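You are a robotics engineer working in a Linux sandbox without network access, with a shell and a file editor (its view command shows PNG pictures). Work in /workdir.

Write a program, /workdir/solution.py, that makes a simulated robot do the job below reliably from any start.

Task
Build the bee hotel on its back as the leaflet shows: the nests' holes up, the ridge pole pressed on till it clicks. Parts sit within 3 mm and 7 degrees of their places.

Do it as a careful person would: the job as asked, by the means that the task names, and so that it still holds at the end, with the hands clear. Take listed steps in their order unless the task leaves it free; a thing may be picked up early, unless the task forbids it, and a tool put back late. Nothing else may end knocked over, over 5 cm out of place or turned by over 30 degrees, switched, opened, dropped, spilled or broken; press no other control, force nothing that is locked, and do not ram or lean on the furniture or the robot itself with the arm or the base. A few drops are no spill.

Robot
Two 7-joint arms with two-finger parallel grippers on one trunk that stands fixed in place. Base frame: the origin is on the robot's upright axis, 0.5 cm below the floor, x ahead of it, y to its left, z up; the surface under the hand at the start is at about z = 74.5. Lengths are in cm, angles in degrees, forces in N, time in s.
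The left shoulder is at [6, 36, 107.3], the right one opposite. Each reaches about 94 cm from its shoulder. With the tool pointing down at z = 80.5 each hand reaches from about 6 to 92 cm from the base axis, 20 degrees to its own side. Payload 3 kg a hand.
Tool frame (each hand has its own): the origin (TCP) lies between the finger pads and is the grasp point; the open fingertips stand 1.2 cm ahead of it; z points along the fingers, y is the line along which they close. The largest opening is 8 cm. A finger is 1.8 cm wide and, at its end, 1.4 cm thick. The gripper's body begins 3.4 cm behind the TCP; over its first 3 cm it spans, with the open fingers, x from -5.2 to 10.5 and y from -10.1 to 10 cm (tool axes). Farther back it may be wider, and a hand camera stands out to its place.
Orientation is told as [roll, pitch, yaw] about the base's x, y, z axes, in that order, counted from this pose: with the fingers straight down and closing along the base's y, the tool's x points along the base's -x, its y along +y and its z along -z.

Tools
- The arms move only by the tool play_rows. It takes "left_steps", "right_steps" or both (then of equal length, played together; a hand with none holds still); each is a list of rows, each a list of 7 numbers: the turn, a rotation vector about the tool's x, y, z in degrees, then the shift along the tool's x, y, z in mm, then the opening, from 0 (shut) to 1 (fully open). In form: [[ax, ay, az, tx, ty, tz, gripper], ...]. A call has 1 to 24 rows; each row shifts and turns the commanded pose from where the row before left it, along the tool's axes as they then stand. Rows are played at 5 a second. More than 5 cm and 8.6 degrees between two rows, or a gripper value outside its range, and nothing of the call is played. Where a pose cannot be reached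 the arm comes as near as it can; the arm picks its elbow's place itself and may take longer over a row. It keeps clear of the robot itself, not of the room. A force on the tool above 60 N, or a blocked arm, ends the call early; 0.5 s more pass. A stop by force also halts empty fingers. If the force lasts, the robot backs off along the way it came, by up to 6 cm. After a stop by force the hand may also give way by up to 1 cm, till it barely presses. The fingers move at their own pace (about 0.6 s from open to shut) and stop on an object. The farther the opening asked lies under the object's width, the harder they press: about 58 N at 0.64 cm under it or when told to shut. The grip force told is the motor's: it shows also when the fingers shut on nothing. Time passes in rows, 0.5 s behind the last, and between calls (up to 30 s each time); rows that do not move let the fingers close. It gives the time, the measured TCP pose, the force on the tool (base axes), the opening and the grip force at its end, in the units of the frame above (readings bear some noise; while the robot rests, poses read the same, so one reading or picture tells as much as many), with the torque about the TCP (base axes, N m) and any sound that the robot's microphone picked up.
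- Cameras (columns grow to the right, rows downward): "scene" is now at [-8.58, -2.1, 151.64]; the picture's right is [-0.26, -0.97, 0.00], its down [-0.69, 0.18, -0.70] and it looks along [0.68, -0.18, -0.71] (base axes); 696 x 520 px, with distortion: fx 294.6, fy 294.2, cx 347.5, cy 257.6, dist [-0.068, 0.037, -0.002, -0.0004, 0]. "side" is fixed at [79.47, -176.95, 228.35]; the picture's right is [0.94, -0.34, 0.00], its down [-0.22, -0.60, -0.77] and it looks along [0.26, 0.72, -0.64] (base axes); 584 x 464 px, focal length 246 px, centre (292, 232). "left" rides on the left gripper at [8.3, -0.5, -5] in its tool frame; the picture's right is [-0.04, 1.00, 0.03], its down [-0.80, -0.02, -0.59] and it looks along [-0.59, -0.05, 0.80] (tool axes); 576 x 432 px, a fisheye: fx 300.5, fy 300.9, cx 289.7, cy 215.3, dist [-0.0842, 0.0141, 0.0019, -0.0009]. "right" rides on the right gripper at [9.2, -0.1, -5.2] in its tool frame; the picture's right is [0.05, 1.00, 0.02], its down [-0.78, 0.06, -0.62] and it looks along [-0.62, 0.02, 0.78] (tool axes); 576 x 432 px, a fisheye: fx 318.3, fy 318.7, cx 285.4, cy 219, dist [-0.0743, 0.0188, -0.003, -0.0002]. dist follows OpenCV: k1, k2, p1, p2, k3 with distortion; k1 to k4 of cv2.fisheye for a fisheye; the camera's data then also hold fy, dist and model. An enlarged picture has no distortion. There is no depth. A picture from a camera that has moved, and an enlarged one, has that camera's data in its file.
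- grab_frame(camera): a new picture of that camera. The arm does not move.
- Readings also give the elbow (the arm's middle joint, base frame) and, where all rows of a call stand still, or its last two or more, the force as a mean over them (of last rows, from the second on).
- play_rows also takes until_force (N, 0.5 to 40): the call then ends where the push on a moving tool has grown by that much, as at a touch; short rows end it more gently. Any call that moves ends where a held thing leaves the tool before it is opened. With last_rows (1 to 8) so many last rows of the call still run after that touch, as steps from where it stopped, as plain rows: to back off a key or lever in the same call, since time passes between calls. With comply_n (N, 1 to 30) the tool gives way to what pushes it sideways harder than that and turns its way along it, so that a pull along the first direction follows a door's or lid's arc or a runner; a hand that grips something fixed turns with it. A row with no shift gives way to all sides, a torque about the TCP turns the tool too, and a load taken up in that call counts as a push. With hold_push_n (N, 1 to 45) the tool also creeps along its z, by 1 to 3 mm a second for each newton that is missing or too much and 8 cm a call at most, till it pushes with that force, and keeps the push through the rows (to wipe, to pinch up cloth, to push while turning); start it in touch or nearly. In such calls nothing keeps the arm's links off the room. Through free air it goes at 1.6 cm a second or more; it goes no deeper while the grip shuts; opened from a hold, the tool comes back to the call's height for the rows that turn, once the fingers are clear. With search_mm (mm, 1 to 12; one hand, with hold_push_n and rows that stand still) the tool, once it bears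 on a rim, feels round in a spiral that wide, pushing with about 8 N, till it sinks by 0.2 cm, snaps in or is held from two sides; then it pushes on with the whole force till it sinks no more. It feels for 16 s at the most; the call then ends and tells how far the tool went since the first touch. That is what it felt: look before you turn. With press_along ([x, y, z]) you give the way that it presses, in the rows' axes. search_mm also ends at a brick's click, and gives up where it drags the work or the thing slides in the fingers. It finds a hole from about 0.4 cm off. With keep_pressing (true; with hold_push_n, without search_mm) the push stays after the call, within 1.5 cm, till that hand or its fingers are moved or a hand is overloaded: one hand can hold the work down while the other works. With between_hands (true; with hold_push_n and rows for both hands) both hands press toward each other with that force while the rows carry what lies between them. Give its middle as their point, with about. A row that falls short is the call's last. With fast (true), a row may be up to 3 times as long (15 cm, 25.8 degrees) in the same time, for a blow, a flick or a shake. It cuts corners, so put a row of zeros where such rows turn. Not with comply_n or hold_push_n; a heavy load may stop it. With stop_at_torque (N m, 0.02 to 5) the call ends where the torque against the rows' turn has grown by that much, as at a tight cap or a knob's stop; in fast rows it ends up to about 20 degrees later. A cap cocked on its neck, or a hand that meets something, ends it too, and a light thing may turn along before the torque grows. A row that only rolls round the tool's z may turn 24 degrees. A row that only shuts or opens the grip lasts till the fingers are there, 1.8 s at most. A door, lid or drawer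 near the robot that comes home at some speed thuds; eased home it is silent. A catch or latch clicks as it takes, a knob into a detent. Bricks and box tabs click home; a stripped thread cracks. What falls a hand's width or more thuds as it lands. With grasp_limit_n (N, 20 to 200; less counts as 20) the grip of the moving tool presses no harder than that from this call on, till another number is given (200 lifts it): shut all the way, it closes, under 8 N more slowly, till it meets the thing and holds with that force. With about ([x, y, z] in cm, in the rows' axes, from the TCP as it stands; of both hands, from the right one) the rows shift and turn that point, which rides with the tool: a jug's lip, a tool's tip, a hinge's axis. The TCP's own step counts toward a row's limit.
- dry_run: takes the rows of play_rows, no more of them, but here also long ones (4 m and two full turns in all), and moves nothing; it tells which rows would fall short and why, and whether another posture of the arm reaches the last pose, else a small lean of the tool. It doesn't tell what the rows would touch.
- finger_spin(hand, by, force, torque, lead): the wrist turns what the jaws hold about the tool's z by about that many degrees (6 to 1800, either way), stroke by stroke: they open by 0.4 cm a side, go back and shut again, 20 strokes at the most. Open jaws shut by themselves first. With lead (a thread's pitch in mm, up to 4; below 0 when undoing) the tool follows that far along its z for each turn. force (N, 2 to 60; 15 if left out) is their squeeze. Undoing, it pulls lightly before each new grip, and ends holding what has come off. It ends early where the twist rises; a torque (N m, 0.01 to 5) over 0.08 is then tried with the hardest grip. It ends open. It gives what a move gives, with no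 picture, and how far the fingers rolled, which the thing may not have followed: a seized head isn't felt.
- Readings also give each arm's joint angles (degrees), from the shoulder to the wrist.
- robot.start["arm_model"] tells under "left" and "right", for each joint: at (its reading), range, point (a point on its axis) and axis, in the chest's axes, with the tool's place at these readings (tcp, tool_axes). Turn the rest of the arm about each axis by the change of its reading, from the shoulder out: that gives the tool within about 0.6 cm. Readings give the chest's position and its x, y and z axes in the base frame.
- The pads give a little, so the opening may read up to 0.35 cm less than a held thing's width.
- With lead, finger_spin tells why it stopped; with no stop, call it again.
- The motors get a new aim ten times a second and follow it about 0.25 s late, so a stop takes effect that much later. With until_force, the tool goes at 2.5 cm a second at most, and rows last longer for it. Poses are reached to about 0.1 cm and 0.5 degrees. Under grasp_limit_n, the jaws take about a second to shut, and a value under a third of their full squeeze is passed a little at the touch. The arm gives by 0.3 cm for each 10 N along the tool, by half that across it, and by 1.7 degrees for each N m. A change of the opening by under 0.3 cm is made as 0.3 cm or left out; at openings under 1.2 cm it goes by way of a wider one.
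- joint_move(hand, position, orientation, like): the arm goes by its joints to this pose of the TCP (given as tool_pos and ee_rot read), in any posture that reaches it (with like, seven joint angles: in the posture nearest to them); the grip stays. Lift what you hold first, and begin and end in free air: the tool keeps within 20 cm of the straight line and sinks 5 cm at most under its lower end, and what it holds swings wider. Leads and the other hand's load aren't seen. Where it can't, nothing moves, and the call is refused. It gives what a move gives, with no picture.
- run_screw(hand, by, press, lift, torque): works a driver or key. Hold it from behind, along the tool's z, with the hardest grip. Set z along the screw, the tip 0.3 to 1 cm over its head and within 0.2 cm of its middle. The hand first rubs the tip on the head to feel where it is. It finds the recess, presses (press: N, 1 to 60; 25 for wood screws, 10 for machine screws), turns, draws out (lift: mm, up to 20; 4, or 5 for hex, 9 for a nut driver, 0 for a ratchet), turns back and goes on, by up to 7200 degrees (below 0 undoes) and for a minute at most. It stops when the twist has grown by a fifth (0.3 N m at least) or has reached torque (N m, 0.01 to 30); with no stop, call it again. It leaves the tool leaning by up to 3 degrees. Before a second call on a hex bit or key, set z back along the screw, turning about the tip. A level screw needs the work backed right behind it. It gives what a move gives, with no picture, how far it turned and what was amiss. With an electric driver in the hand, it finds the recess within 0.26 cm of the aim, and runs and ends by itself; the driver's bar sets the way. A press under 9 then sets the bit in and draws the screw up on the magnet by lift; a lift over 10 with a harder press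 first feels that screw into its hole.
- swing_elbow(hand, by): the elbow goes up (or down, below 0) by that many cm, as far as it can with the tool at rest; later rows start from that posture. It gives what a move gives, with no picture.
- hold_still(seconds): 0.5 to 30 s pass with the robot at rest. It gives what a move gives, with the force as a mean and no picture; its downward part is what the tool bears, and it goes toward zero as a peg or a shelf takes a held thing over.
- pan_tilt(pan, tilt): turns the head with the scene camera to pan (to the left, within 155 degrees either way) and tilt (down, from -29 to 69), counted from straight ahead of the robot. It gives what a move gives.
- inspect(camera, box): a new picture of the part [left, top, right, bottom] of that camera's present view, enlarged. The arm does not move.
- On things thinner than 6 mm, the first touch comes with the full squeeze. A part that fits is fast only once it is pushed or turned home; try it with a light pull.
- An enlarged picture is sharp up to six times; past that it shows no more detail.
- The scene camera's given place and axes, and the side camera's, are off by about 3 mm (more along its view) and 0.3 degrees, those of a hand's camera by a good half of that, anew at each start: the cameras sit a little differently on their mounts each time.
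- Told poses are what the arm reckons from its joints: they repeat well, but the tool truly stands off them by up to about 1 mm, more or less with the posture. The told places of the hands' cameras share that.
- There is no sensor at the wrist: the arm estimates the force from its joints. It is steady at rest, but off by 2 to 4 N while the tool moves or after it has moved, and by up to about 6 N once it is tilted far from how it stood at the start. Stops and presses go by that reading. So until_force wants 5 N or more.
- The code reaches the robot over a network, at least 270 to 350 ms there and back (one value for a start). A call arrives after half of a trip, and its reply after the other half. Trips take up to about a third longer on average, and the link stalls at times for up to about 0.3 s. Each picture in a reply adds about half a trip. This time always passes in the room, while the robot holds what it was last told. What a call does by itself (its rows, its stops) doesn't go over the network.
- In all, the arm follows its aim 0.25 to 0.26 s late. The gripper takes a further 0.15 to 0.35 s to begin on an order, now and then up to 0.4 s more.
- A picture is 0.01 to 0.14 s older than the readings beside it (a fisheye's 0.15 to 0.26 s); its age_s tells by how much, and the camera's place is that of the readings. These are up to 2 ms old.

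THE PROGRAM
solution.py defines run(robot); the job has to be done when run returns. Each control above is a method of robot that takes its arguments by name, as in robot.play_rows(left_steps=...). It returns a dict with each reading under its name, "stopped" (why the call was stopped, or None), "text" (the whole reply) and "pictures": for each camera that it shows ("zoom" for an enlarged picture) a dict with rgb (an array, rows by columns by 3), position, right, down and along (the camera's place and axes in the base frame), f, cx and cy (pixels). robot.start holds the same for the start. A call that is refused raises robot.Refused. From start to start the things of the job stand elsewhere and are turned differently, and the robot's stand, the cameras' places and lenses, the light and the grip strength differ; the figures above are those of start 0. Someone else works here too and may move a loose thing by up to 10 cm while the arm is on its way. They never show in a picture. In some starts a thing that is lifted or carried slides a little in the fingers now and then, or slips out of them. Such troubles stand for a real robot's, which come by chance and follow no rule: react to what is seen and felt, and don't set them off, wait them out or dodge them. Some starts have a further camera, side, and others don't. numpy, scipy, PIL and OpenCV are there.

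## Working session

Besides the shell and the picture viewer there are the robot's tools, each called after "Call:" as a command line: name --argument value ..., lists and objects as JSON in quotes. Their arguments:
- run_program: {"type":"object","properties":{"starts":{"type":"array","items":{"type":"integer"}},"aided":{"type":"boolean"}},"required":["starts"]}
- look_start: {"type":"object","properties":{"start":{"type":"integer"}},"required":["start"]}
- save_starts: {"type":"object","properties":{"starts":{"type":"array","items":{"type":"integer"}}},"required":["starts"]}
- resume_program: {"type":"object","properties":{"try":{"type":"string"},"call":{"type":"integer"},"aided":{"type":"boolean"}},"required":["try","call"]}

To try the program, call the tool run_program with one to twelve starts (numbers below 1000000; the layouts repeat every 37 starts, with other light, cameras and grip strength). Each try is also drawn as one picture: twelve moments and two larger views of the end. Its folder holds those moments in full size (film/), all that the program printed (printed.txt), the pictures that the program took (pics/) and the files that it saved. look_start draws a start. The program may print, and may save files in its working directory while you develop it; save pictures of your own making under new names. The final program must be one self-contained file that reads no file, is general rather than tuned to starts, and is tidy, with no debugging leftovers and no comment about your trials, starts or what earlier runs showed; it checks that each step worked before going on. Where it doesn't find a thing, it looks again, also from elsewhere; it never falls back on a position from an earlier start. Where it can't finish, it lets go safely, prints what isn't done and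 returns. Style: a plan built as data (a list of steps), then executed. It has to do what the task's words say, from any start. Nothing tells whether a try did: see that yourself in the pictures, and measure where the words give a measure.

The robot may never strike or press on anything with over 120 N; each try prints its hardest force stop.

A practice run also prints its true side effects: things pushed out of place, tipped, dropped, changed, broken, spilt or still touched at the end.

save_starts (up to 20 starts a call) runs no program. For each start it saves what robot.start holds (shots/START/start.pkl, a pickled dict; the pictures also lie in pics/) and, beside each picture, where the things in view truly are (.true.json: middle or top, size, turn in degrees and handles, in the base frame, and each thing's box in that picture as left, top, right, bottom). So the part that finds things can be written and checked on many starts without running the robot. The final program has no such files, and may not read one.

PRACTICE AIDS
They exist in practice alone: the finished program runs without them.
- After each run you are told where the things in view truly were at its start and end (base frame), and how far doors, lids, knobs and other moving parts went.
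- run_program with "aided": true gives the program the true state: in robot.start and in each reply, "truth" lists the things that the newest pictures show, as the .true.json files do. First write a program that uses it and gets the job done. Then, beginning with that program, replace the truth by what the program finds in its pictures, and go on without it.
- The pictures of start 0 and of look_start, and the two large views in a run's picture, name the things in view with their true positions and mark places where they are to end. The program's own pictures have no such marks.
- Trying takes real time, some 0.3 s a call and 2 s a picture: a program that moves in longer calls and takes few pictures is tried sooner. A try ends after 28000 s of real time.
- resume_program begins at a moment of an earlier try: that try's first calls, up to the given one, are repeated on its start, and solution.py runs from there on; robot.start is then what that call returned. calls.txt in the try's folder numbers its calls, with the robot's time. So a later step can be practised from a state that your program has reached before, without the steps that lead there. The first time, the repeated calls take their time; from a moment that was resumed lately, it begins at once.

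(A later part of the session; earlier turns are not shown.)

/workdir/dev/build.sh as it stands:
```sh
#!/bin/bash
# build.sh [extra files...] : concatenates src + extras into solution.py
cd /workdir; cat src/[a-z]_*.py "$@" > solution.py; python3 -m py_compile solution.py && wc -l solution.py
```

```bash
cd /workdir && cat src/e_bench.py src/f_routes.py src/h_scout.py
```

```text
# ---------------------------------------------------------------------------- what is on the table

KIT = {"drilled log": 4, "cane bundle": 4, "nest block": 1, "gable block": 1, "roof board": 2,
       "green divider": 2, "white divider": 2, "ridge pole": 1}
RACKED = ("white divider", "green divider", "roof board")
NESTS = ("drilled log", "cane bundle", "nest block")
USUAL_TABLE = 74.3
WORK_AREA = np.array([(32.0, -84.0), (102.0, 76.0)])


def grid(area, spacing, heights):
    return box(*(np.arange(low, high, spacing) for low, high in area.T), heights)


def area_seen(view, height):
    points = grid(WORK_AREA, 2.0, [height])
    points = points[view.frames(view.project(points)) & (unit(view.eye - points)[:, 2] > 0.5), :2]
    return np.array([points.min(axis=0) - 3, points.max(axis=0) + 3]) if len(points) else WORK_AREA / 9


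def belief(found):
    """How well a picture bears a thing out; SURE and more means that it is there."""
    return found.edges * min(1.0, 0.3 + found.colour)


SURE = 0.42


class Bench:
    """What is known of the table and the things on it."""

    def __init__(self):
        self.shapes = make_shapes()
        self.cheeks = {kind: make_cheeks(self.shapes[kind].size) for kind in RACKED}
        self.table, self.shell, self.leaflet = USUAL_TABLE, None, None
        self.parts, self.racks = [], []
        self.footprints = np.zeros((0, 2))    # points that are known to be on the table

    def imagined(self):
        """A copy on which things can be moved in thought."""
        other = copy.copy(self)
        other.shell, other.parts = copy.copy(self.shell), [copy.copy(part) for part in self.parts]
        for part in other.parts:
            part.known_way_up = True
        return other

    def without(self, parts):
        other = copy.copy(self)
        other.parts = [part for part in self.parts if part not in parts]
        return other

    def things(self, but=None):
        return [thing for thing in [self.shell, self.leaflet, *self.parts, *self.racks] if thing and thing is not but]

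    def loose(self, kind):
        """The parts of a kind that are not built in yet, those near the shell first."""
        parts = [part for part in self.parts if part.kind == kind and part.seat is None]
        return sorted(parts, key=lambda part: gap(part.at, self.shell.at))

    def missing(self):
        counts = {kind: count - sum(part.kind == kind for part in self.parts) for kind, count in KIT.items()}
        return {kind: count for kind, count in counts.items() if count}

    def in_shell(self, seat):
        return self.shell.at @ scaled(seat, self.shell.scale)

    def shift_shell(self, at):
        self.shell.at = at
        for part in self.parts:
            if part.seat is not None:
                part.at = self.in_shell(part.seat)

    def add(self, part):
        self.parts.append(part)
        self.racks += [part.rack] if part.rack else []
        self.footprints = np.vstack([self.footprints, part.place(part.shape.corners)[:, :2]])

    def forget(self, part):
        self.parts.remove(part)
        self.racks = [rack for rack in self.racks if rack is not part.rack]

    def on_table(self, points, margin):
        sides = ConvexHull(self.footprints).equations
        return (points @ sides[:, :2].T + sides[:, 2]).max(axis=-1) < -margin

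    def find_leaflet(self, views):
        """Finds the leaflet as the face that is paler all round than what lies just beyond its border."""
        depth, width, height = LEAFLET
        rim = border(rectangle(5, 5))[::4]
        inner, outer = ((rim[:, 0] + way * 0.4 * rim[:, 1] + (5, 0)) / 10 @ [(depth, 0, height), (0, width, 0)] for way in (1, -1))
        places, yaws = grid(np.array([(60, -60), (112, 50)]), 2.0, [self.table]), np.arange(-45, 46, 5)
        scores = np.zeros((len(yaws), len(places)))
        for view in views:
            pale = np.log(cv2.GaussianBlur(view.image.min(axis=2), (0, 0), 1.5) + 15)
            for row, yaw in enumerate(yaws):
                near, far = (view.project(places[:, None] + apply(turn(Z * yaw), points)) for points in (inner, outer))
                scores[row] += np.mean(np.clip(sample(pale, near) - sample(pale, far), -0.3, 0.7) * view.frames(far), axis=1)
        row, column = np.unravel_index(scores.argmax(), scores.shape)
        if scores.max() > 0.1 * len(views):
            self.leaflet = Thing("leaflet", self.shapes["leaflet"], flat_pose(*places[column], yaws[row]), 1.0)
            fit(self.leaflet, views, play=(0.8, 0.8, 0.5, 0.1, 1.0, 2.0), scale_play=0.02)

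    def find_shell(self, views):
        """Finds the shell by its square rim; once known, it is taken to have turned as little as may be."""
        shape, known, best = self.shapes["shell"], self.shell, (SURE, None)
        scales = (known.scale,) if known else (0.88, 0.92, 0.96, 1.0, 1.04, 1.08)
        spots = [(*found, view) for view in views
                 for found in spot(shape, shape.upright, view, self.table, scales, area_seen(view, self.table + RIM), 2)]
        for (_, at, scale, view), quarter in itertools.product(sorted(spots, key=lambda found: -found[0])[:4], range(4)):
            shell = Thing("shell", shape, at @ turn(Z * 90 * quarter), scale)
            if not known or angle_between(known.at, shell.at) < 50:
                built = [part.copy(shell.at @ scaled(part.seat, scale)) for part in self.parts if part.seat is not None]
                fit(shell, [view], built, scale_play=0.0 if known else 0.02)
                if view.frames(view.project(shell.skin)).mean() > 0.85:
                    best = max(best, (belief(match(shell, view, built)), shell), key=lambda entry: entry[0])
        if best[1]:
            self.shell = known or best[1]
            self.shift_shell(best[1].at)
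            self.footprints = np.vstack([self.footprints, self.shell.place(shape.corners)[:, :2]])
        return bool(best[1])

    def is_gone(self, part, views):
        """Whether the pictures show that a part is no longer where it was."""
        others, beliefs = self.things(but=part), []
        for view in views:
            if max(beliefs, default=0) < SURE and match(part, view, others).share > 0.4:
                trial = part.copy(part.at)
                fit(trial, [view], others)
                beliefs.append(belief(match(trial, view, others)))
        return max(beliefs, default=1) < SURE

    def sightings(self, kind, view, usual):
        """What may be parts of this kind in a picture, resting as they usually do or else otherwise."""
        shape, scale = self.shapes[kind], self.shell.scale
        rests = [(shape.upright, RACK_FLOOR * scale)] * (kind in RACKED) + [(rest, 0) for rest in shape.rests[:2]]
        rests = rests[::-1] if kind == "ridge pole" else rests
        for rest, raised in rests[:1] if usual else rests[1:]:
            area = area_seen(view, self.table + rest.height)
            for score, at, _ in spot(shape, rest, view, self.table + raised, (scale,), area, KIT[kind] + 3):
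                part = Thing(kind, shape, at, scale)
                if not self.taken(part):
                    part.rack = Thing("rack", self.cheeks[kind], at, scale) if raised else None
                    others = self.things() + ([part.rack] if raised else [])
                    fit(part, [view], others)
                    found = match(part, view, others)
                    if found.share > 0.4 and belief(found) > SURE:
                        yield score * belief(found), part

    def taken(self, part):
        """Whether the room that a part would take up is that of something known."""
        core = part.middle + 0.7 * (part.skin[::7] - part.middle)
        return any(np.mean(thing.depth(core) < (-0.1 if thing.kind == "rack" else 0.15)) > 0.05 for thing in self.things())

    def find_parts(self, views):
        """Adds those of the missing parts that the pictures show; a plain shape takes more evidence."""
        for usual, kind in itertools.product((True, False), KIT):
            sightings = [found for view in views if kind in self.missing() for found in self.sightings(kind, view, usual)]
            backed = [(score + sum(more for more, other in sightings if np.linalg.norm(other.middle - part.middle) < 1.2), part)
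                      for score, part in sightings]
            for evidence, part in sorted(backed, key=lambda found: -found[0]):
                enough = 0.45 if kind in NESTS and part.stands else 0.85
                if kind in self.missing() and evidence > enough and not self.taken(part):
                    self.add(part)

    def cloud(self, but=None):
        """Points on top of everything that stands on the table."""
        points = np.vstack([np.zeros((0, 3)), *(thing.skin for thing in self.things(but))])
        points = points[np.argsort(-points[:, 2])]
        return points[np.unique(np.rint(points[:, :2] / 0.15) @ (1, 1e4), return_index=True)[1]]


# ---------------------------------------------------------------------------- routes


def hand_points(opening, spacing=3.0):
    return np.vstack([box(*(np.linspace(a, b, int((b - a) / spacing) + 2) for a, b in zip(low, high)))
                      for low, high in hand_boxes(opening)])


BODY_CORNERS = np.vstack([box(*corners.T) for corners in hand_boxes(0)[6:]])


def raised_to(tool, level):
    return shifted(tool, Z * max(0.0, level - tool[2, 3]))


def route(bench, arm, goal):
    """Waypoints that take the hand and its load to a pose, as low as things allow and round the leaflet."""
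    corner, cloud = np.array([0, -130]), bench.cloud(but=arm.load)
    movable = [part for part in bench.parts if part.seat is None and part is not arm.load and not part.rack]
    relief = np.full((160, 260), bench.table + max((part.rest.height for part in movable), default=0))

    def cells(points):
        return tuple(np.clip(np.rint(points[:, :2] - corner), 0, np.subtract(relief.shape, 1)).astype(int).T)

    np.maximum.at(relief, cells(cloud), cloud[:, 2])
    relief = ndimage.maximum_filter(relief, 3) + 1.3
    points = hand_points(max(arm.asked, arm.opening))
    if arm.load:
        points = np.vstack([points, apply(inverse(arm.tool), arm.load.skin)])
    start, best = arm.tool, (np.inf, None)
    for bend in (0, 10, 20, 30):
        straight = arm.between(start, goal, stride=2)
        halfway = straight[len(straight) // 2]
        ends = [start, *[shifted(halfway, -bend * arm.outward(halfway[:3, 3]))] * bool(bend), goal]
        way = [tool for a, b in zip(ends, ends[1:]) for tool in arm.between(a, b, stride=1.5)]
        level = -np.inf
        for tool in way:
            placed = np.vstack([apply(tool, points), arm.wrist(tool) + box(*[(-4, -1.5, 1.5, 4)] * 2, [-WRIST_RADIUS])])
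            level = max(level, tool[2, 3] + np.max(relief[cells(placed)] - placed[:, 2]))
        cost = level + 0.15 * bend + 100 * any(arm.stretch(raised_to(tool, level)) > FULL_STRETCH + 0.3 for tool in way)
        best = min(best, (cost, [raised_to(tool, level) for tool in ends] + [goal]), key=lambda entry: entry[0])
        if level < bench.table + 20 and cost < level + 50:
            break
    return best[1]


def box_gap(points, boxes, enough):
    """How far these boxes stay from the points, up to a gap that is enough."""
    low, high = boxes.transpose(1, 0, 2)
    for k in (2, 0, 1):
        points = points[(points[:, k] > low[:, k].min() - enough) & (points[:, k] < high[:, k].max() + enough)]
    beyond = np.maximum(np.maximum(low[..., None] - points.T, points.T - high[..., None]), 0)
    return np.sqrt(np.einsum("ijk,ijk->ik", beyond, beyond).min(initial=enough ** 2))


def clearance(arm, tool, opening, cloud):
    """How far the fingers, and how far the rest of the hand, stay from these points."""
    cloud = cloud[cloud[:, 2] > min(tool[2, 3] - 4, apply(tool, BODY_CORNERS)[:, 2].min() - 1.5)]
    points, boxes = apply(inverse(tool), cloud), hand_boxes(opening)
    offsets = cloud - arm.wrist(tool)
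    wrist = np.sqrt(np.einsum("ij,ij->i", offsets, offsets).min(initial=1e4)) - WRIST_RADIUS
    return box_gap(points, boxes[:6], 2.0), min(box_gap(points, boxes[6:], 2.0), wrist)


# ---------------------------------------------------------------------------- looking about

SURVEY_HEIGHT = 117.0
SURVEY_SPOTS = ((49, 58), (68, 48), (49, 35), (68, 16), (49, 12))
# The looks at the shell that tell how a camera sits: distance, yaw off the arm's line, slant.
GAUGING_LOOKS = ((34, 0, 30), (18, 0, 48), (20, 0, 4), (19, 45, 46), (20, 90, 24), (19, -45, 46),
                 (20, -100, 36), (19, -180, 24), (30, -180, 4))
# How far a pose is likely to be off, and how far it may be.
ON_TABLE = (STANDING, (0.5, 0.5, 0.08, 0.1, 0.1, 12.0))
OFF_TABLE = (LOOSELY, (0.4, 0.4, 0.4, 3.0, 3.0, 10.0))
IN_FINGERS = ((0.12, 0.04, 0.08, 0.3, 0.5, 1.0), (0.5, 0.15, 0.5, 1.0, 7.0, 5.0))
TURNED = (LOOSELY, (0.6, 0.6, 0.4, 5.0, 5.0, 36.0))
IN_SEAT = ((0.08, 0.08, 0.06, 0.3, 0.3, 1.5), (0.12, 0.12, 1.2, 2.0, 2.0, 4.0))
SHELL_PLAYS = ((0.15, 0.15, 0.1, 0.03, 0.03, 0.6), (0.8, 0.8, 0.1, 0.03, 0.03, 4.0))
SCATTER = np.random.default_rng(1).permuted(np.linspace([-1.25] * 6, 1.25, 16), axis=0)
HOLE_SHADE = 0.7    # a hole is darker than this, against the face round it


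class Scout:
    """Moves the arms about and keeps the bench up to date."""

    def __init__(self, robot):
        self.arms = [Arm(robot, side) for side in ("left", "right")]
        self.bench = Bench()

    def go(self, arm, goal):
        """A hand that lies level, or is to, tips over at a place where its wrist has room."""
        tipping = (arm.tool[2, 2] > -0.55) != (goal[2, 2] > -0.55)
        roomy = tool_pose((MIDDLE[0], 28 * arm.sign, self.bench.table + MEETING_HEIGHT + 3), -90 * arm.sign)
        for stop in [roomy] * bool(tipping) + [goal]:
            arm.move(*route(self.bench, arm, stop), stride=3.0 if arm.load else 4.5)

    def park(self, arm):
        """Takes an arm out of the other's way; a load stays over the table."""
        home = tool_pose((58, 50 * arm.sign, self.bench.table + 18) if arm.load else (34, 58 * arm.sign, SURVEY_HEIGHT - 4))
        if gap(arm.tool, home) > 3:
            try:
                self.go(arm, home)
            except Setback:
                if arm.tool[2, 3] < self.bench.table + 16:
                    raise
                arm.unwind(home)

    def travel(self, arm, goal, meeting=None):
        for other in self.arms:
            if other not in (arm, meeting):
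                self.park(other)
        self.go(arm, goal)

    def look_from(self, arm, tool, points=None):
        arm.asked = arm.asked if arm.load else FULL_OPENING
        self.travel(arm, tool)
        return arm.look(points)

    def can_look_from(self, arm, tool):
        return (arm.reaches(tool, FULL_STRETCH - 1) and tool[2, 3] > self.bench.table + 12
                and min(clearance(arm, tool, FULL_OPENING, self.bench.cloud())) > 1.9)

    def overview(self, shift=(0, 0)):
        """Enlarged pictures of the whole table; the leaflet is looked for on the way."""
        views, wide = [], []
        for arm, (x, y) in itertools.product([arm for arm in self.arms if not arm.load], np.add(SURVEY_SPOTS, shift)):
            stretch = [(x + ahead, y * arm.sign, USUAL_TABLE + 4) for ahead in (-11, 48)]
            views.append(self.look_from(arm, tool_pose((x, y * arm.sign, SURVEY_HEIGHT)), stretch))
            if not self.bench.leaflet and x < 60 and y < 45:
                wide.append(arm.look())
        if wide:
            self.bench.find_leaflet(wide)
        return views

    def gauge(self, arm):
        """Measures the shell's size and place, and how the arm's camera sits, from several sides."""
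        bench, shell, views = self.bench, self.bench.shell, []
        for distance, yaw, slant in GAUGING_LOOKS:
            point = shell.place((0, 2, RIM))
            tool = arm.aimed_at(point, distance, heading(arm.outward(point)) + yaw * arm.sign, slant)
            if self.can_look_from(arm, tool):
                views.append(self.look_from(arm, tool, shell.skin if distance > 25 else None))
        if len(views) < 2:
            return
        trial = shell.copy(shell.at)
        for some in (views[:1], views[:2], views):
            fit(trial, some, bench.things(but=shell), (0.4, 0.4, 0.5, 0.03, 0.03, 1.0), scale_play=0.015, lens=len(some) > 1, searches=2)
        if np.mean([belief(match(trial, view, bench.things(but=shell))) for view in views]) < SURE:
            arm.lens_fix = np.eye(4)
            raise Lost("the shell is not where it was seen")
        for thing in [shell, *bench.parts]:
            thing.scale = trial.scale
        bench.shift_shell(trial.at)
        bench.table, arm.gauged = trial.at[2, 3], len(views) > 4

    def survey(self):
        """Finds the shell and the loose parts, from other places too if one is missing."""
        bench, seen = self.bench, False
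        for shift in ((0, 0), (7, -7), (-6, 8)):
            views = self.overview(shift)
            seen |= bench.find_shell(views)
            if seen:
                if not any(arm.gauged for arm in self.arms):
                    self.gauge(min(self.arms, key=lambda arm: np.linalg.norm(arm.shoulder - bench.shell.middle)))
                for part in list(bench.parts):
                    if part.seat is None and not self.holder(part) and bench.is_gone(part, views):
                        bench.forget(part)
                bench.find_parts(views)
                if not bench.missing():
                    return
        if not seen:
            raise Lost("the shell is nowhere to be seen")

    def holder(self, part):
        return next((arm for arm in self.arms if arm.load is part), None)

    def plays(self, thing):
        level = thing.at @ inverse(scaled(thing.rest.pose, thing.scale))
        return ON_TABLE if level[2, 2] > 0.999 and level[2, 3] < self.bench.table + 0.4 else OFF_TABLE

    def refit(self, thing, view, plays, frame=None):
        """A thing's pose as a picture shows it: within the narrow play, unless the wide one fits clearly better."""
        others, (narrow, wide) = self.bench.things(but=thing), plays
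        frame = pose(thing.middle) if frame is None else frame
        guesses = [(narrow, np.zeros(6)), (wide, np.zeros(6)), *((np.multiply(wide, 0.5), dice * wide) for dice in SCATTER)]
        best = (SURE - 0.08, None)
        for play, step in guesses:
            trial = thing.copy(nudge(step, frame) @ thing.at)
            fit(trial, [view], others, play, frame, searches=2)
            found = match(trial, view, others)
            if found.edges > best[0] + 0.08 and belief(found) > SURE:
                best = found.edges, trial.at
            if best[0] > 0.62:
                break
        if best[1] is None:
            raise Lost(f"the {thing.kind} is not where it should be", thing)
        return best[1]

    def find_way_up(self, part):
        """Looks at the ends of a lying part, and turns its model so that the holes are where they show."""
        bench, shape, shades = self.bench, part.shape, {}
        mouth = shape.mouths.mean(axis=0)
        face = shape.skin[np.abs(shape.skin[:, 2] - mouth[2]) < 0.7] * (0.8, 0.8, 0) + Z * mouth[2]

        def turned(flip, twist=0):
            level = pose(part.middle, (part.at @ inverse(part.rest.pose))[:3, :3])
            return part.copy(nudge(np.r_[0, 0, 0, Z * flip], level) @ part.at @ turn(Z * twist))

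        def lightness(view, points):
            return np.maximum(sample(view.image, view.project(points)) @ LIGHTS[shape.colour], 1)

        for aside, flip, arm in itertools.product((0, 20, -20, 40, -40, 55, -55), (0, 180), self.arms):
            point = turned(flip).place(mouth)
            tool = arm.aimed_at(point, 24, heading(part.middle - point) + aside, 46)
            if (flip not in shades and self.can_look_from(arm, tool)
                    and arm.sight.moved_to(tool).sees(turned(flip).place(shape.mouths), bench.things(but=part)).all()):
                view = self.look_from(arm, tool, part.skin)
                part.at = self.refit(part, view, self.plays(part))
                shades[flip] = min((np.mean(lightness(view, turned(flip, twist).place(shape.mouths)))
                                    / np.percentile(lightness(view, turned(flip).place(face)), 70), twist) for twist in shape.twists)
                if shades[flip][0] < HOLE_SHADE / 2:
                    break
        flip = min((0, 180), key=lambda flip: shades.get(flip, (HOLE_SHADE, 0)))
        part.at, part.known_way_up = turned(flip, shades.get(flip, (0, 0))[1]).at, bool(shades)
```

```bash
cd /workdir && cat src/g_planner.py
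```

```text
# ---------------------------------------------------------------------------- the plan

# A part's seat is in the shell's frame.  It meets its guide at the height "entry", and till then
# it comes down "aside" further out, clear of its neighbours.  It may be turned by "period".
Step = namedtuple("Step", "kind seat period entry aside clicks", defaults=[RIM, 0.0, False])
ANY_WAY = 15

PLAN = [
    *(Step("white divider", flat_pose(0, side * PITCH / 2, FLOOR), 180) for side in (1, -1)),
    *(Step("green divider", flat_pose(side * PITCH / 2, 0, FLOOR, 90), 180) for side in (1, -1)),
    Step("nest block", flat_pose(0, 0, FLOOR), 180),
    *(Step("cane bundle", flat_pose(x, y, FLOOR), ANY_WAY) for x, y in ring(PITCH, 4)),
    *(Step("drilled log", flat_pose(x, y, FLOOR), ANY_WAY) for x, y in rectangle(PITCH, PITCH)),
    Step("gable block", flat_pose(0, GABLE_PEG[1] - GABLE_BORE, FLOOR), 360, PEG_TOP, 0.3),
    *(Step("roof board", roof_seat(side), 180, PEG_TOP, 0.3) for side in (1, -1)),
    Step("ridge pole", flat_pose(0, RIDGE_PEG, FLOOR), ANY_WAY, PEG_TOP, 0.5, clicks=True),
]

# A hold is the part's pose in the tool frame.
Grip = namedtuple("Grip", "cost arm hold clamp")
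# One carry of a part: to its "seat", where it is let go so far "short" of the floor, to the other
# "hand", which takes it "next", or to a better place on the "table".
Hop = namedtuple("Hop", "cost grip to goal short next", defaults=[0.0, None])

PICK_GAP, RELEASE_GAP = 1.4, 0.6
PITCHES = (0, 12, -12, 24, -24, 33, -33, 41, -41)
MIDDLE = np.array([54.0, 0.0])    # where both hands work at ease
MEETING_HEIGHT = 23.0


def cheapest(options):
    return min((option for option in options if option and np.isfinite(option.cost)), key=lambda option: option.cost, default=None)


@functools.lru_cache(maxsize=64)
def holds(shape, resting, scale, rough):
    """The ways to hold a part that rests in the given one of its ways: (cost, hold, clamp)."""
    rest, found = shape.rests[resting], []
    for clamp, flip, pitch in itertools.product(rest.clamps, (-90, 90), PITCHES):
        tips = np.multiply(clamp.tips, scale)
        lowest = FINGERTIP * np.cos(np.radians(pitch)) + 0.9 * abs(np.sin(np.radians(pitch)))
        height = max(tips[2] + FINGERTIP - 0.012 * abs(pitch), lowest + 0.15)
        hold = inverse(tool_pose((*tips[:2], height), clamp.yaw + flip, clamp.askew) @ turn(Y * pitch)) @ scaled(rest.pose, scale)
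        if (rough or clamp.cost < ROUGH) and box_gap(apply(hold, shape.skin * scale), hand_boxes(0.0)[6:], 0.2) > 0.15:
            found.append((abs(pitch) / 15 + clamp.cost, hold, clamp))
    return found


def swung(part, grip):
    """The pose that a part takes as the jaws shut on it."""
    frame = pose((part.at @ inverse(grip.hold))[:3, 3], (part.at @ inverse(part.rest.pose))[:3, :3])
    return nudge(np.r_[0, 0, 0, grip.clamp.askew], frame) @ part.at


class Planner:
    """Works out how to get one part from where it is toward its seat."""

    def __init__(self, bench, arms, part, keep_free=np.zeros((0, 3))):
        self.bench, self.arms, self.part = bench, arms, part
        self.cloud, self.known = np.vstack([bench.cloud(but=part), keep_free]), {}
        self.ground = cKDTree(self.cloud[:, :2])

    def room(self, at):
        """How far the part would stand from its nearest neighbour."""
        skin = self.part.copy(at).skin
        return self.ground.query(skin[::1 + len(skin) // 150, :2], distance_upper_bound=3)[0].min()

    def strain(self, arm, tool, opening):
        """How awkward a pose of the hand is; infinite if it is out of reach or there is no room."""
        key = arm.side, (tool.round(2) + 0.0).tobytes(), opening
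            self.known[key] = np.inf
            if arm.reaches(tool):
                fingers, body = clearance(arm, tool, opening, self.cloud)
                body = min(body, apply(tool, BODY_CORNERS)[:, 2].min() - self.bench.table)
                if fingers > 0.03 and body > 0.3:
                    self.known[key] = (max(0, arm.stretch(tool) - EASY_STRETCH) + max(0, abs(arm.roll(tool)) - 90) / 60
                                       + 6 * max(0, 0.45 - fingers) + max(0, 1.5 - body) + arm.bad_luck(tool))

    def strain_at(self, grip, at, clear_by):
        return self.strain(grip.arm, at @ inverse(grip.hold), min(FULL_OPENING, grip.clamp.width * self.part.scale + clear_by))

    def grips(self, at, arms=None, rough=True):
        """The grips by which the part can be taken from this pose."""
        part = self.part.copy(at)
        grips = [Grip(cost, arm, hold, clamp)
                 for cost, hold, clamp in holds(part.shape, part.resting, part.scale, rough) for arm in arms or self.arms]
        grips = [grip._replace(cost=grip.cost + self.strain_at(grip, at, PICK_GAP)) for grip in grips]
        grips = [grip for grip in grips if np.isfinite(grip.cost) and (not grip.clamp.askew.any() or self.room(swung(part, grip)) > 0.4)]
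        return sorted(grips, key=lambda grip: grip.cost)

    def to_seat(self, grips, step):
        best = None
        grips = [grip for grip in grips if grip.clamp.cost < ROUGH and grip.hold[2, 2] < -0.7]
        for short, yaw in itertools.product(0.35 * np.arange(5, -1, -1), range(0, 360, step.period)):
            seat = step.seat @ turn(Z * yaw)
            at = self.bench.in_shell(shifted(seat, Z * short))
            for grip in grips:
                if not best or grip.cost + 1.5 * short < best.cost:
                    cost = grip.cost + 1.5 * short + self.strain_at(grip, at, RELEASE_GAP)
                    best = cheapest([best, Hop(cost, grip, "seat", seat, short)])
        return best

    def to_hand(self, grips, step):
        """A lying part is turned upright in the air, where the other hand takes it from above."""
        hops = []
        for grip in grips:
            way = inverse(grip.hold)[:3, 2]
            at = flat_pose(*MIDDLE, self.bench.table + MEETING_HEIGHT, -90 * grip.arm.sign - heading(way))
            if grip.clamp.cost < ROUGH and -0.45 < way[2] < 0.25 and len(hops) < 2 and np.isfinite(self.strain_at(grip, at, PICK_GAP)):
                giver = apply(at @ inverse(grip.hold), hand_points(grip.clamp.width + PICK_GAP, spacing=0.6))
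                takes = []
                for take in self.grips(at, [arm for arm in self.arms if arm is not grip.arm], rough=False)[:36]:
                    room = min(clearance(take.arm, at @ inverse(take.hold), take.clamp.width + PICK_GAP, giver))
                    takes += [take._replace(cost=take.cost + 2 * max(0, 2 - room))] * bool(room > 0.4)
                onward = self.to_seat(takes, step)
                take = onward.grip if onward else cheapest(takes)
                if take:
                    hops.append(Hop(grip.cost + (onward.cost if onward else take.cost + 8), grip, "hand", at, next=take))
        return cheapest(hops)

    def free_spots(self, count=18):
        radius = np.linalg.norm((self.part.skin - self.part.middle)[:, :2], axis=1).max()
        spots = grid(WORK_AREA, 2.0, [0])[:, :2]
        room = self.ground.query(spots)[0]
        costs = np.linalg.norm(spots - MIDDLE, axis=1) - 4 * np.minimum(room - radius, 7)
        costs[(room < 4) | ~self.bench.on_table(spots, min(radius, 3))] = np.inf
        while np.isfinite(costs.min()) and count:
            yield spots[costs.argmin()]
            costs[np.linalg.norm(spots - spots[costs.argmin()], axis=1) < 6] = np.inf
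            count -= 1

    def to_table(self, grips, onward=cheapest):
        """A free place from which the hop that onward(grips) gives is possible."""
        dead_ends = 0
        for x, y in self.free_spots() if grips else ():
            hops = []
            for yaw in range(0, 360, 20):
                at = flat_pose(x, y, self.bench.table, yaw) @ scaled(self.part.rest.pose, self.part.scale)
                extra = 5 + angle_between(at, self.part.at) / 200
                if self.room(at) > 1.5:
                    hops.append(cheapest(Hop(grip.cost + self.strain_at(grip, at, PICK_GAP) + extra, grip, "table", at) for grip in grips[:8]))
            hops = sorted(filter(None, hops), key=lambda hop: hop.cost)[::3][:4]
            sequels = [onward(self.grips(hop.goal, rough=False)) for hop in hops]
            dead_ends += bool(hops)
            if any(sequels) or dead_ends == 5:
                return cheapest(hop._replace(cost=hop.cost + then.cost) for hop, then in zip(hops, sequels) if then)
        return None

    def aside(self, held=None):
        return self.to_table([held] if held else self.grips(self.part.at))

    def next_hop(self, step, held=None):
        grips = [held] if held else self.grips(self.part.at)
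        onward = functools.partial(self.to_seat if self.part.stands else self.to_hand, step=step)
        hop = onward(grips) if self.part.known_way_up else None
        return hop if hop and (held or hop.cost < 8) else cheapest([hop, self.to_table(grips, onward)])


def next_move(bench, arms, step):
    """The part to carry next for a step, and its hop: one of the step's kind, or else a neighbour that is in its way."""
    parts = bench.loose(step.kind)
    for part in parts:
        hop = Planner(bench, arms, part).next_hop(step)
        if hop:
            return part, hop
    for part in parts:
        if not Planner(bench, arms, part).grips(part.at):
            others = [other for other in bench.parts if other.seat is None and other.kind != step.kind]
            others = sorted(others, key=lambda other: np.linalg.norm(other.middle - part.middle))[:3]
            for some in [*([other] for other in others), others[:2], others]:
                if some and Planner(bench.without(some), arms, part).grips(part.at):
                    hop = Planner(bench, arms, some[0], some[0].skin).aside()
                    if hop:
                        return some[0], hop
    return None, None


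def rehearse(bench, arms, steps):
    """What these steps would cost on an imagined bench; the nests are taken to be easy."""
    cost = 0.0
    for step in steps:
        part = None
        for _ in range(0 if step.kind in NESTS else 5):
            part, hop = next_move(bench, arms, step)
            if hop and hop.to == "hand":
                cost += hop.grip.cost + 1
                part.at = hop.goal
                hop = Planner(bench, arms, part).next_hop(step, hop.next)
            if not hop or hop.to == "seat":
                cost += hop.cost if hop else 100
                break
            cost += hop.grip.cost + 1
            part.at = hop.goal
        for part in [part] if part and part.kind == step.kind else bench.loose(step.kind)[:1]:
            part.seat, part.at = step.seat, bench.in_shell(step.seat)
    return cost


# Sliding the shell by a wall along some poses, once the parts in the way are off the swept area.
Drag = namedtuple("Drag", "cost grip way in_the_way swept")


def floor_plan(shell):
    return ConvexHull(shell.shape.corners[:, :2] * shell.scale)


def stays(thing):
    return thing.kind in ("rack", "leaflet", *RACKED)


def shell_moves(bench, arms, steps):
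    """Shifts and turns of the shell, each with a rough cost of building it there, best first."""
    shell, sides = bench.shell, floor_plan(bench.shell).equations
    moves = box(np.arange(-26, 7, 2), np.arange(-20, 25, 2), np.arange(-120, 121, 15))
    costs = 3 * moves.any(axis=1) + 0.1 * np.hypot(*moves[:, :2].T) + 0.02 * np.abs(moves[:, 2])
    middles = (shell.at[:2, 3] + moves[:, :2]) @ (1, 1j)
    spins = np.exp(1j * np.radians(heading(shell.at[:3, 0]) + moves[:, 2]))

    def seen_from_shell(points):
        return (np.atleast_2d(points)[:, :2] @ (1, 1j) - middles[:, None]) / spins[:, None]

    def distances(point, others):
        return np.abs(seen_from_shell(others) - shell.scale * complex(*point[:2])).min(axis=1)

    for thing in filter(stays, bench.things()):
        corners = seen_from_shell(thing.place(thing.shape.corners))[..., None]
        room = (corners.real * sides[:, 0] + corners.imag * sides[:, 1] + sides[:, 2]).max(axis=2).min(axis=1)
        costs[(room < 0.3) & moves.any(axis=1)] = np.inf
    for step in steps:
        fetches = [max((np.linalg.norm((part.middle - arm.shoulder)[:2]) for part in bench.loose(step.kind)), default=0) for arm in arms]
        costs += np.min([np.interp(distances(step.seat[:3, 3], arm.shoulder), (75, 79, 80, 120), (0, 2.5, 8, 60))
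                         + (fetch > max(min(fetches), 78)) * (3 if step.kind in RACKED else 0.6)
                         for arm, fetch in zip(arms, fetches)], axis=0)
        if bench.leaflet:
            costs += np.maximum(0, 11 - distances(step.seat[:3, 3], bench.leaflet.skin[bench.leaflet.shape.skin[:, 2] < 0.1][::3]))
    for pole in bench.loose("ridge pole"):
        level = pole.at @ inverse(scaled(pole.rest.pose, pole.scale))
        hand = apply(level, box([0], np.linspace(-9, 9, 7), [0]))
        costs += np.maximum(0, 4 - np.min([distances(point, hand) for point in ring(11, 16, (0, 2))], axis=0))
    return [(costs[index], moves[index]) for index in np.argsort(costs)]


def drag_by(bench, arms, move, grips):
    """How the shell can be shifted and turned by so much, if it can."""
    shell = bench.shell
    count = int(max(np.hypot(*move[:2]) / 2, abs(move[2]) / 7.5)) + 2
    way = [shifted(shell.at, (*some[:2], 0)) @ turn(Z * some[2]) for some in np.linspace(0, move, count)[1:]]
    outline = floor_plan(shell)
    corners = np.c_[outline.points[outline.vertices], np.zeros(len(outline.vertices))]

    def room(thing, poses):
        points = thing.skin[::max(1, len(thing.shape.skin) // 150)]
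        return min((apply(inverse(at), points)[:, :2] @ outline.equations[:, :2].T + outline.equations[:, 2]).max(axis=1).min() for at in poses)

    met = [thing for thing in bench.things(but=shell) if thing.seat is None and room(thing, way) < min(1.2, room(thing, [shell.at]) - 0.3)]
    if any(map(stays, met)) or not bench.on_table(apply(way[-1], corners)[:, :2], -4).all():
        return None
    others = [thing.skin for thing in bench.things(but=shell) if thing.seat is None and thing not in met]
    for grip in grips:
        tools = [at @ inverse(grip.hold) for at in way]
        if all(grip.arm.reaches(tool) for tool in tools) and all(min(clearance(grip.arm, tool, 3, np.vstack(others))) > 0.5 for tool in tools):
            floor = shell.shape.skin[shell.shape.skin[:, 2] < 0.1][::5] * shell.scale
            return Drag(grip.cost / 2 + 2 * len(met), grip, way, met, np.vstack([apply(at, floor) for at in way]))
    return None


def rehearse_drag(bench, arms, drag, steps):
    imagined = bench.imagined()
    for part in drag.in_the_way:
        twin = imagined.parts[bench.parts.index(part)]
        hop = Planner(imagined, arms, twin, drag.swept).aside()
        if not hop:
            return np.inf
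        twin.at = hop.goal
    imagined.shift_shell(drag.way[-1])
    return rehearse(imagined, arms, steps)


def plan_drag(bench, arms, steps):
    """Where the shell had best be slid so that the seats and the parts are in reach; None if it may stay."""
    grips = Planner(bench, arms, bench.shell).grips(bench.shell.at)[:30]
    moves = shell_moves(bench, arms, steps)
    least = next(cost for cost, move in moves if not move.any()) + rehearse(bench.imagined(), arms, steps) / 2
    best, tried = None, []
    for cost, move in moves[:1500]:
        if cost + 3 > least or len(tried) == (5 if least < 50 else 12):
            break
        drag = all(np.linalg.norm((move - other) / (1, 1, 5)) > 5 for other in tried) and drag_by(bench, arms, move, grips)
        if drag and cost + drag.cost + 3 < least:
            tried.append(move)
            total = cost + drag.cost + rehearse_drag(bench, arms, drag, steps) / 2
            if total < least:
                best, least = drag, total
    return best
```

```bash
cd /workdir && cat src/i_builder.py; cat dev/hooks.py dev/show.py dev/mkresume.py
```

```text
# ---------------------------------------------------------------------------- building

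ATTEMPTS = 8
SQUEEZE = 0.6         # the jaws press with full force when asked to shut by this much more
CLICK_TRAVEL = 0.9    # the last stretch of the pole's way, which takes a firm push
# The part that was put in last, and the tool pose from which it is checked.
Placed = namedtuple("Placed", "step part arm tool")


class Builder(Scout):
    """Carries out the plan."""

    placed = None

    def grasp(self, thing, grip):
        arm, giver = grip.arm, self.holder(thing)
        width = grip.clamp.width * thing.scale

        def above(by):
            return shifted(thing.at @ inverse(grip.hold), Z * by)

        arm.asked = min(FULL_OPENING, width + PICK_GAP)
        self.travel(arm, above(5), meeting=giver)
        thing.at = self.refit(thing, arm.look(), self.plays(thing))
        if not arm.can_go(above(0)) or not arm.feel(above(3.5), above(0)):
            raise Setback(f"the fingers did not get round the {thing.kind}")
        arm.settle(above(0), within=0.12)
        arm.open_to(0)
        if abs(arm.opening + 0.1 - width) > 0.2 + (0.55 if grip.clamp.cost >= ROUGH else 0.08) * width:
            arm.open_to(max(width, arm.opening) + PICK_GAP)
            raise Lost(f"the fingers missed the {thing.kind}", thing)
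        arm.asked = max(0.0, arm.opening - SQUEEZE)
        hold = grip.hold @ inverse(thing.at) @ swung(thing, grip)
        clamp = Clamp(grip.clamp.tips, grip.clamp.yaw, (arm.opening + 0.1) / thing.scale, grip.clamp.cost)
        arm.load, arm.grip = thing, Grip(0.0, arm, hold, clamp)

    def pick(self, part, grip):
        arm, giver = grip.arm, self.holder(part)
        self.grasp(part, grip)
        part.rack = None
        if giver:
            self.let_go(giver, PICK_GAP)
            giver.move(giver.tool @ pose(-Z * 14), stride=2.0)
        else:
            arm.rise(2.5)
        if grip.clamp.cost >= ROUGH:
            part.at = self.refit(part, arm.look(), TURNED, pose(arm.tool[:3, 3]))
            arm.grip = arm.grip._replace(hold=inverse(arm.tool) @ part.at)

    def let_go(self, arm, clear_by):
        arm.load = None
        arm.open_to(arm.opening + 0.1 + clear_by)

    def check_load(self, arm, view):
        """Sees how the part sits in the fingers; if it has slid far, its way has to be planned anew."""
        part, before = arm.load, arm.grip.hold
        part.at = self.refit(part, view, IN_FINGERS, arm.tool)
        arm.grip = arm.grip._replace(hold=inverse(arm.tool) @ part.at)
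        if gap(before, arm.grip.hold) > 0.45 or angle_between(before, arm.grip.hold) > 4:
            raise Setback(f"the {part.kind} slid in the fingers")

    def check_shell(self, view):
        """Sees where the shell is now, if enough of it shows."""
        bench, shell = self.bench, self.bench.shell
        if len(view.edges(shell, bench.things(but=shell))[0]) > 110:
            bench.shift_shell(flat_pose(*shell.at[:2, 3], bench.table, heading(shell.at[:3, 0])))
            bench.shift_shell(self.refit(shell, view, SHELL_PLAYS))

    def carry(self, arm, goal):
        self.travel(arm, goal @ inverse(arm.grip.hold))
        view = arm.look()
        self.check_load(arm, view)
        return view

    def set_down(self, arm, goal):
        self.carry(arm, shifted(goal, Z * 1.5))
        arm.settle(shifted(goal @ inverse(arm.grip.hold), Z * 1.5), within=0.15)
        arm.feel(shifted(goal @ inverse(arm.grip.hold), -Z * 0.15), force=6, stride=0.2)
        self.let_go(arm, PICK_GAP)
        arm.rise(4)

    def insert(self, arm, step, hop):
        """Lines the part up over its seat, feels it in and lets it go."""
        bench, part, arm.heard_click = self.bench, arm.load, False

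        def over_seat(height, aside=0.0):
            return bench.in_shell(shifted(hop.goal, Z * (height - FLOOR) + aside * step.seat[:3, 1]))

        def tool_at(*place):
            return over_seat(*place) @ inverse(arm.grip.hold)

        def left_to(height):
            return part.at[2, 3] - over_seat(height)[2, 3]

        top = FLOOR + ROOF[2] + 1.0
        self.check_shell(self.carry(arm, over_seat(top, 4 * bool(step.aside))))
        way = [tool_at(height, step.aside) for height in (top - 0.3, step.entry + 0.5)]
        if not arm.can_go(tool_at(FLOOR + hop.short)) or not arm.feel(*way):
            raise Setback(f"the {part.kind} did not get down to its seat")
        view = arm.look()
        self.check_load(arm, view)
        self.check_shell(view)
        arm.settle(tool_at(step.entry + 0.35))
        if not arm.feel(shifted(arm.tool, -Z * left_to(step.entry - 0.7)), force=6, stride=0.15):
            arm.push_down(9, search_mm=3)
            if left_to(step.entry - 0.5) > 0:
                raise Setback(f"the {part.kind} did not find its way in")
        end = FLOOR + max(hop.short, CLICK_TRAVEL * step.clicks)
        if left_to(end) > 0.05:
            arm.feel(shifted(arm.tool, -Z * (left_to(end) + 0.15 * (end == FLOOR))), force=12, stride=0.3)
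        for force in (15, 30):
            if left_to(end) > 0.25:
                arm.push_down(force, search_mm=2)
        if left_to(end) > 1.0:
            raise Setback(f"the {part.kind} stuck on its way down")
        self.let_go(arm, RELEASE_GAP)
        part.seat, self.placed = hop.goal, Placed(step, part, arm, shifted(arm.tool, Z * 5))
        arm.rise(5)

    def press(self, arm, part, clicks):
        """Presses a part home with the shut fingers."""
        top = part.place((*part.shape.corners[:, :2].mean(axis=0), part.shape.size[2]))
        tools = [turn(-less * lean_of(arm.tool)) @ arm.tool for less in (0, 0.4, 0.7, 1)]
        tools = [shifted(tool, top - apply(tool, (np.clip(-6 * tool[2, 0], -0.9, 0.9), 0, FINGERTIP))) for tool in tools]
        planner = Planner(self.bench, self.arms, part)
        home = [tool for tool in tools if tool is tools[0] or planner.strain(arm, tool, 0.0) < 2.5][-1]
        arm.asked = 0.0
        arm.move(shifted(home, Z * 3.3), stride=0.5)
        arm.settle(shifted(home, Z * 3.0))
        arm.feel(shifted(home, -Z * 0.3), stride=0.25)
        for force in (20, 35, 45):
            if not arm.heard_click and (clicks or arm.tool[2, 3] > home[2, 3] + 0.1):
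                arm.push_down(force)
        arm.rise(3.5)

    def height_over_seat(self, arm, part):
        """Looks whether a part is in its seat, and how far it stands proud."""
        view = arm.look()
        self.check_shell(view)
        seen = self.refit(part, view, IN_SEAT, part.at)
        return (apply(seen, part.shape.corners) - apply(part.at, part.shape.corners))[:, 2].max()

    def make_fast(self, step, part, arm, tool):
        if gap(arm.tool, tool) > 1:
            self.travel(arm, tool)
        if step.clicks or self.height_over_seat(arm, part) > 0.18:
            self.press(arm, part, step.clicks)
            if self.height_over_seat(arm, part) > 0.28:
                raise Setback(f"the {part.kind} does not go home")

    def next_move(self, step):
        """The part to carry next for a step, and its hop."""
        for arm in self.arms:
            if arm.load:
                planner = Planner(self.bench, self.arms, arm.load)
                hop = (arm.load.kind == step.kind and planner.next_hop(step, arm.grip)) or planner.aside(arm.grip)
                if not hop:
                    raise Setback(f"there is no free place for the {arm.load.kind}")
                return arm.load, hop
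        for part in self.bench.loose(step.kind):
            if not part.known_way_up:
                self.find_way_up(part)
        part, hop = next_move(self.bench, self.arms, step)
        if not hop:
            raise Lost(f"no {step.kind} is to be had")
        return part, hop

    def build(self, step):
        """One step of the plan, from wherever its part is now."""
        for _ in range(14):
            if self.placed and self.placed.step is step:
                return self.make_fast(*self.placed)
            part, hop = self.next_move(step)
            arm = hop.grip.arm
            if not arm.load:
                self.pick(part, hop.grip)
                if part.kind != step.kind:
                    self.set_down(arm, hop.goal)
            elif hop.to == "table":
                self.set_down(arm, hop.goal)
            elif hop.to == "hand":
                self.carry(arm, hop.goal)
                self.pick(part, hop.next)
            else:
                self.insert(arm, step, hop)
        raise Setback(f"the {step.kind} got no nearer to its seat")

    def put_aside(self, part, keep_free=np.zeros((0, 3))):
        """Stands a part on a free spot, from the hand or from where it is."""
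        for _ in range(2):
            arm = self.holder(part)
            hop = Planner(self.bench, self.arms, part, keep_free).aside(arm and arm.grip)
            if not hop:
                raise Setback(f"there is no free place for the {part.kind}")
            if arm:
                return self.set_down(arm, hop.goal)
            self.pick(part, hop.grip)

    def give_up(self, arm):
        """Lowers whatever the hand holds till it rests, over a free spot if there is one, and lets it go."""
        for x, y in Planner(self.bench, self.arms, arm.load).free_spots():
            tool = tool_pose((x, y, self.bench.table + 12), heading(arm.outward((x, y, 0))))
            if arm.reaches(shifted(tool, -Z * 10)):
                self.travel(arm, tool)
                break
        arm.feel(shifted(arm.tool, Z * (self.bench.table + 1.5 - arm.tool[2, 3])), force=6)
        self.let_go(arm, 2 * PICK_GAP)
        arm.rise(8)

    def place_shell(self, steps):
        """Slides the shell to where these steps are in reach, if they are not."""
        bench = self.bench
        drag = plan_drag(bench, self.arms, steps)
        if drag:
            arm = drag.grip.arm
            for part in drag.in_the_way:
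                self.put_aside(part, drag.swept)
            self.grasp(bench.shell, drag.grip)
            arrived = arm.feel(*(at @ inverse(drag.grip.hold) for at in drag.way), force=25, stride=1.0)
            self.let_go(arm, PICK_GAP)
            arm.rise(8)
            self.check_shell(arm.look())
            if not arrived:
                raise Lost("the shell met something on its way")

    def recover(self, trouble):
        """Takes the working hand clear after a setback, and looks round afresh if something is lost."""
        bench, thing = self.bench, trouble.thing
        for arm in self.arms:
            arm.play([])
            if not thing:
                arm.mishaps.append(arm.tool)
            if arm.tool[2, 3] < bench.table + 16:
                arm.rise(min(7, bench.table + 17 - arm.tool[2, 3]))
            if thing and thing is arm.load:
                self.give_up(arm)
        if thing in bench.parts and thing.seat is None:
            bench.forget(thing)
        if isinstance(trouble, Lost):
            self.survey()

    def insist(self, action, *arguments):
        trouble = None
        for _ in range(ATTEMPTS):
            try:
                if trouble:
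                    self.recover(trouble)
                return action(*arguments)
            except Setback as setback:
                trouble = setback
        raise trouble

    def prepare(self):
        self.insist(self.survey)
        self.insist(self.place_shell, PLAN)
        for arm in self.arms:
            if not arm.gauged:
                self.insist(self.gauge, arm)

    def stand_clear(self):
        for action, arm in itertools.product((self.give_up, self.park), self.arms):
            try:
                if arm.load or action == self.park:
                    action(arm)
            except (Setback, arm.robot.Refused) as trouble:
                print(f"The hands may not be clear: {trouble}.")


def run(robot):
    builder, left = Builder(robot), list(PLAN)
    try:
        builder.prepare()
        while left:
            builder.insist(builder.build, left[0])
            left.pop(0)
        print("The bee hotel is built.")
    except (Setback, robot.Refused) as trouble:
        print(f"Stopped, as {trouble}. Not built in: {', '.join(step.kind for step in left)}.")
    builder.stand_clear()

# ---- dev hooks
import pickle as _pk, time as _time, os as _os
np.set_printoptions(precision=2, suppress=True, linewidth=170)
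_LOG = open('log.txt', 'w'); _N = [0]; _T0 = _time.time(); _LAST = {'t': 0}
def log(*a): print('[%4.0f|%4.0f]' % (_time.time() - _T0, _LAST['t']), *a, file=_LOG, flush=True)
def desc(T): return '(%.2f %.2f %.2f|yaw %.1f tilt %.1f)' % (*T[:3, 3], heading(T[:3, 0]), np.degrees(np.arccos(np.clip(T[2, 2], -1, 1))))
_look = Arm.look
_STATE = [lambda: None]; _BENCH=[]
def _dlook(self, points=None, tag=None):
    v = _look(self, points); v.number = _N[0]; _N[0] += 1
    p = dict(v.picture); p['rgb'] = cv2.imencode('.png', np.asarray(p['rgb']))[1]
    _pk.dump(dict(picture=p, side=self.side, tool=v.tool, opening=v.opening, lens_fix=self.lens_fix, tag=tag, state=_STATE[0](), joints=self.read('joint angles')), open('v%03d.pkl' % v.number, 'wb'))
    return v
Arm.look = _dlook
def _state(B):
    f=lambda t: t and (t.kind,t.at,t.scale,t.shape.size[0],t.seat,B.racks.index(t.rack) if t.rack in B.racks else None)
    return dict(table=B.table,shell=f(B.shell),leaflet=f(B.leaflet),parts=[f(t) for t in B.parts],racks=[f(t) for t in B.racks],footprints=B.footprints)
_binit = Bench.__init__
def _dbinit(self):
    _binit(self); _BENCH[:]=[self]; _STATE[0]=lambda: _state(self)
Bench.__init__ = _dbinit
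_play = Arm.play
def _dplay(self, rows, **o):
    ok=_play(self, rows, **o); r=self.reply; _LAST['t']=r['t']
    extra={k:v for k,v in r.items() if not k.startswith(('left_','right_','chest','head')) and 'joints allow' not in k and k not in ('t','text','pictures','stopped')}
    if o or not ok or extra or not rows: log('    play',self.side[0],len(rows),{k:v for k,v in o.items() if k!='press_along'} or '',desc(self.tool@POINTING_DOWN),'F',self.read('force'),'open',self.read('opening'),(r['stopped'] or '').split(': ',1)[-1].split(';')[0].replace('the force on the tool changed by as much as was asked','TOUCH'),{k:v for k,v in extra.items() if 'stopped' not in k} or '')
    return ok
Arm.play=_dplay

if 'Builder' in globals():
    def _wrap(cls,name,before=None,after=None):
        f=getattr(cls,name)
        def g(self,*a,**k):
            if before: before(self,*a,**k)
            try: r=f(self,*a,**k)
            except Setback as e:
                if not hasattr(e,'told'): e.told=1; log('!!',name,'v%d'%(_N[0]-1),type(e).__name__,e)
                raise
            if after: after(self,r,*a,**k)
            return r
        setattr(cls,name,g)
    def _rel(a,b): return '%s %s'%((inverse(a)@b)[:3,3],turn_between(a,b).round(1))
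    def _refit(self,r,thing,view,plays,frame=None):
        m=match(thing.copy(r),view,self.bench.things(but=thing)); f=pose(thing.middle) if frame is None else frame
        log('  refit',thing.kind,'v%d'%view.number,_rel(f,r@inverse(thing.at)@f),np.array(m),len(view.edges(thing,self.bench.things(but=thing))[0]))
    _wrap(Scout,'refit',after=_refit)
    _wrap(Scout,'gauge',after=lambda s,r,arm: log('gauge',arm.side,desc(s.bench.shell.at),round(s.bench.shell.scale,4),_rel(np.eye(4),arm.lens_fix)))
    def _surveyed(s,r):
        log('survey done; missing',s.bench.missing())
        if not _os.path.exists('bench.pkl'): _pk.dump((_state(s.bench),{a.side:a.lens_fix for a in s.arms}),open('bench.pkl','wb'))
    _wrap(Scout,'survey',after=_surveyed)
    _wrap(Builder,'build',before=lambda s,step: log('STEP',[k for k,p in enumerate(PLAN) if p is step],step.kind))
    _wrap(Planner,'next_hop',after=lambda s,h,step,held=None: s.bench is _BENCH[0] and log('  hop',s.part.middle,h and (h.to,h.grip.arm.side,'cost %.1f short %.2f'%(h.cost,h.short),'pitch %.0f'%np.degrees(np.arcsin(np.clip((s.part.at@inverse(h.grip.hold))[2,0],-1,1))),desc(h.goal))))
    _wrap(Arm,'settle',after=lambda s,r,goal,**k: log('    settled',_rel(goal,s.tool)))
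    _wrap(Builder,'let_go',before=lambda s,arm,c: log('  let go at',desc(inverse(s.bench.shell.at)@arm.load.at),'F',arm.read('force')))
    _wrap(Builder,'recover',before=lambda s,t: log('!!! RECOVER',type(t).__name__,t))
    _wrap(Builder,'height_over_seat',after=lambda s,r,arm,part: log('  proud %.2f'%r))
    _wrap(Builder,'put_aside',before=lambda s,part,*a: log('  aside',part.kind,part.middle))
    _wrap(Builder,'give_up',before=lambda s,a: log('  give up'))
    _wrap(Scout,'find_way_up',after=lambda s,r,pole: log('  bore',pole.known_way_up,desc(pole.at)))
    _pd=plan_drag
    def plan_drag(b,a,s):
        d=_pd(b,a,s); log('drag',d and (desc(b.shell.at),desc(d.way[-1]),d.grip.arm.side,[p.kind for p in d.in_the_way])); return d
    _run=run
    def run(robot):
        try: _run(robot); log('END')
        except Exception:
            import traceback; log('CRASH',traceback.format_exc()); print('CRASH')

from lib import *
# show.py RUN n n nr RUN n ... : views with the model as known then ('r': raw)
ims=[]
for a in sys.argv[1:]:
    if 'start' in a: folder='/workdir/runs/'+a; continue
    n=int(a.rstrip('r')); vs,arms=loadviews(folder,[n],fix=True); v=vs[-1]; B=loadbench(v.d['state'])
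    ims.append(draw(v,[] if a.endswith('r') else [t for t in B.things() if t.kind not in('rack','leaflet')],B.racks)); cv2.putText(ims[-1],folder[-3:]+' '+a,(5,25),0,.8,(255,255,0),2)
cols=3 if len(ims)>4 else min(2,len(ims)); h=max(i.shape[0] for i in ims); ims=[np.pad(i,((0,h-i.shape[0]),(0,0),(0,0))) for i in ims]; ims+=[ims[0]*0]*(-len(ims)%cols)
cv2.imwrite('/workdir/pics/m.png',np.vstack([np.hstack(ims[k:k+cols]) for k in range(0,len(ims),cols)])[...,::-1])
# mkresume.py RUN VIEW STEP NSTEPS: builds solution.py that goes on from the bench as known at that view; prints the call number
import sys,pickle,base64,glob,subprocess,re
run,n,k,cnt=sys.argv[1],int(sys.argv[2]),int(sys.argv[3]),int(sys.argv[4]); fix={}
for i in range(n,-1,-1):
    d=pickle.load(open(f'/workdir/runs/{run}/v{i:03d}.pkl','rb')); fix.setdefault(d['side'],d['lens_fix'])
    if i==n: st=d['state']
    if len(fix)==2: break
open('/workdir/dev/x_resume.py','w').write(f'''
import base64 as _b
def _prepare(self):
    st,fix=_pk.loads(_b.b64decode({base64.b64encode(pickle.dumps((st,fix)))!r})); B=self.bench
    mk=lambda t: Thing(t[0],B.shapes[t[0]],t[1],t[2]) if t else None
    B.table=st['table']; B.shell=mk(st['shell']); B.leaflet=mk(st['leaflet']); B.parts=[]; B.footprints=st['footprints']
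    B.racks=[Thing('rack',B.cheeks['roof board' if t[3]<10 else 'white divider'],t[1],t[2]) for t in st['racks']]
    for t in st['parts']:
        p=mk(t); p.seat=t[4]; p.rack=B.racks[t[5]] if t[5] is not None else None; B.parts.append(p)
    for a in self.arms: a.lens_fix=fix[a.side]; a.gauged=True; a.asked=a.opening
Builder.prepare=_prepare
PLAN=PLAN[{k}:{k+cnt}]
''')
subprocess.run(['/workdir/dev/build.sh','dev/hooks.py','dev/x_resume.py',*sys.argv[5:]])
looks=[l for l in open(f'/workdir/runs/{run}/calls.txt') if 'grab_frame' in l or 'inspect' in l]
print('call',looks[n].strip())
```

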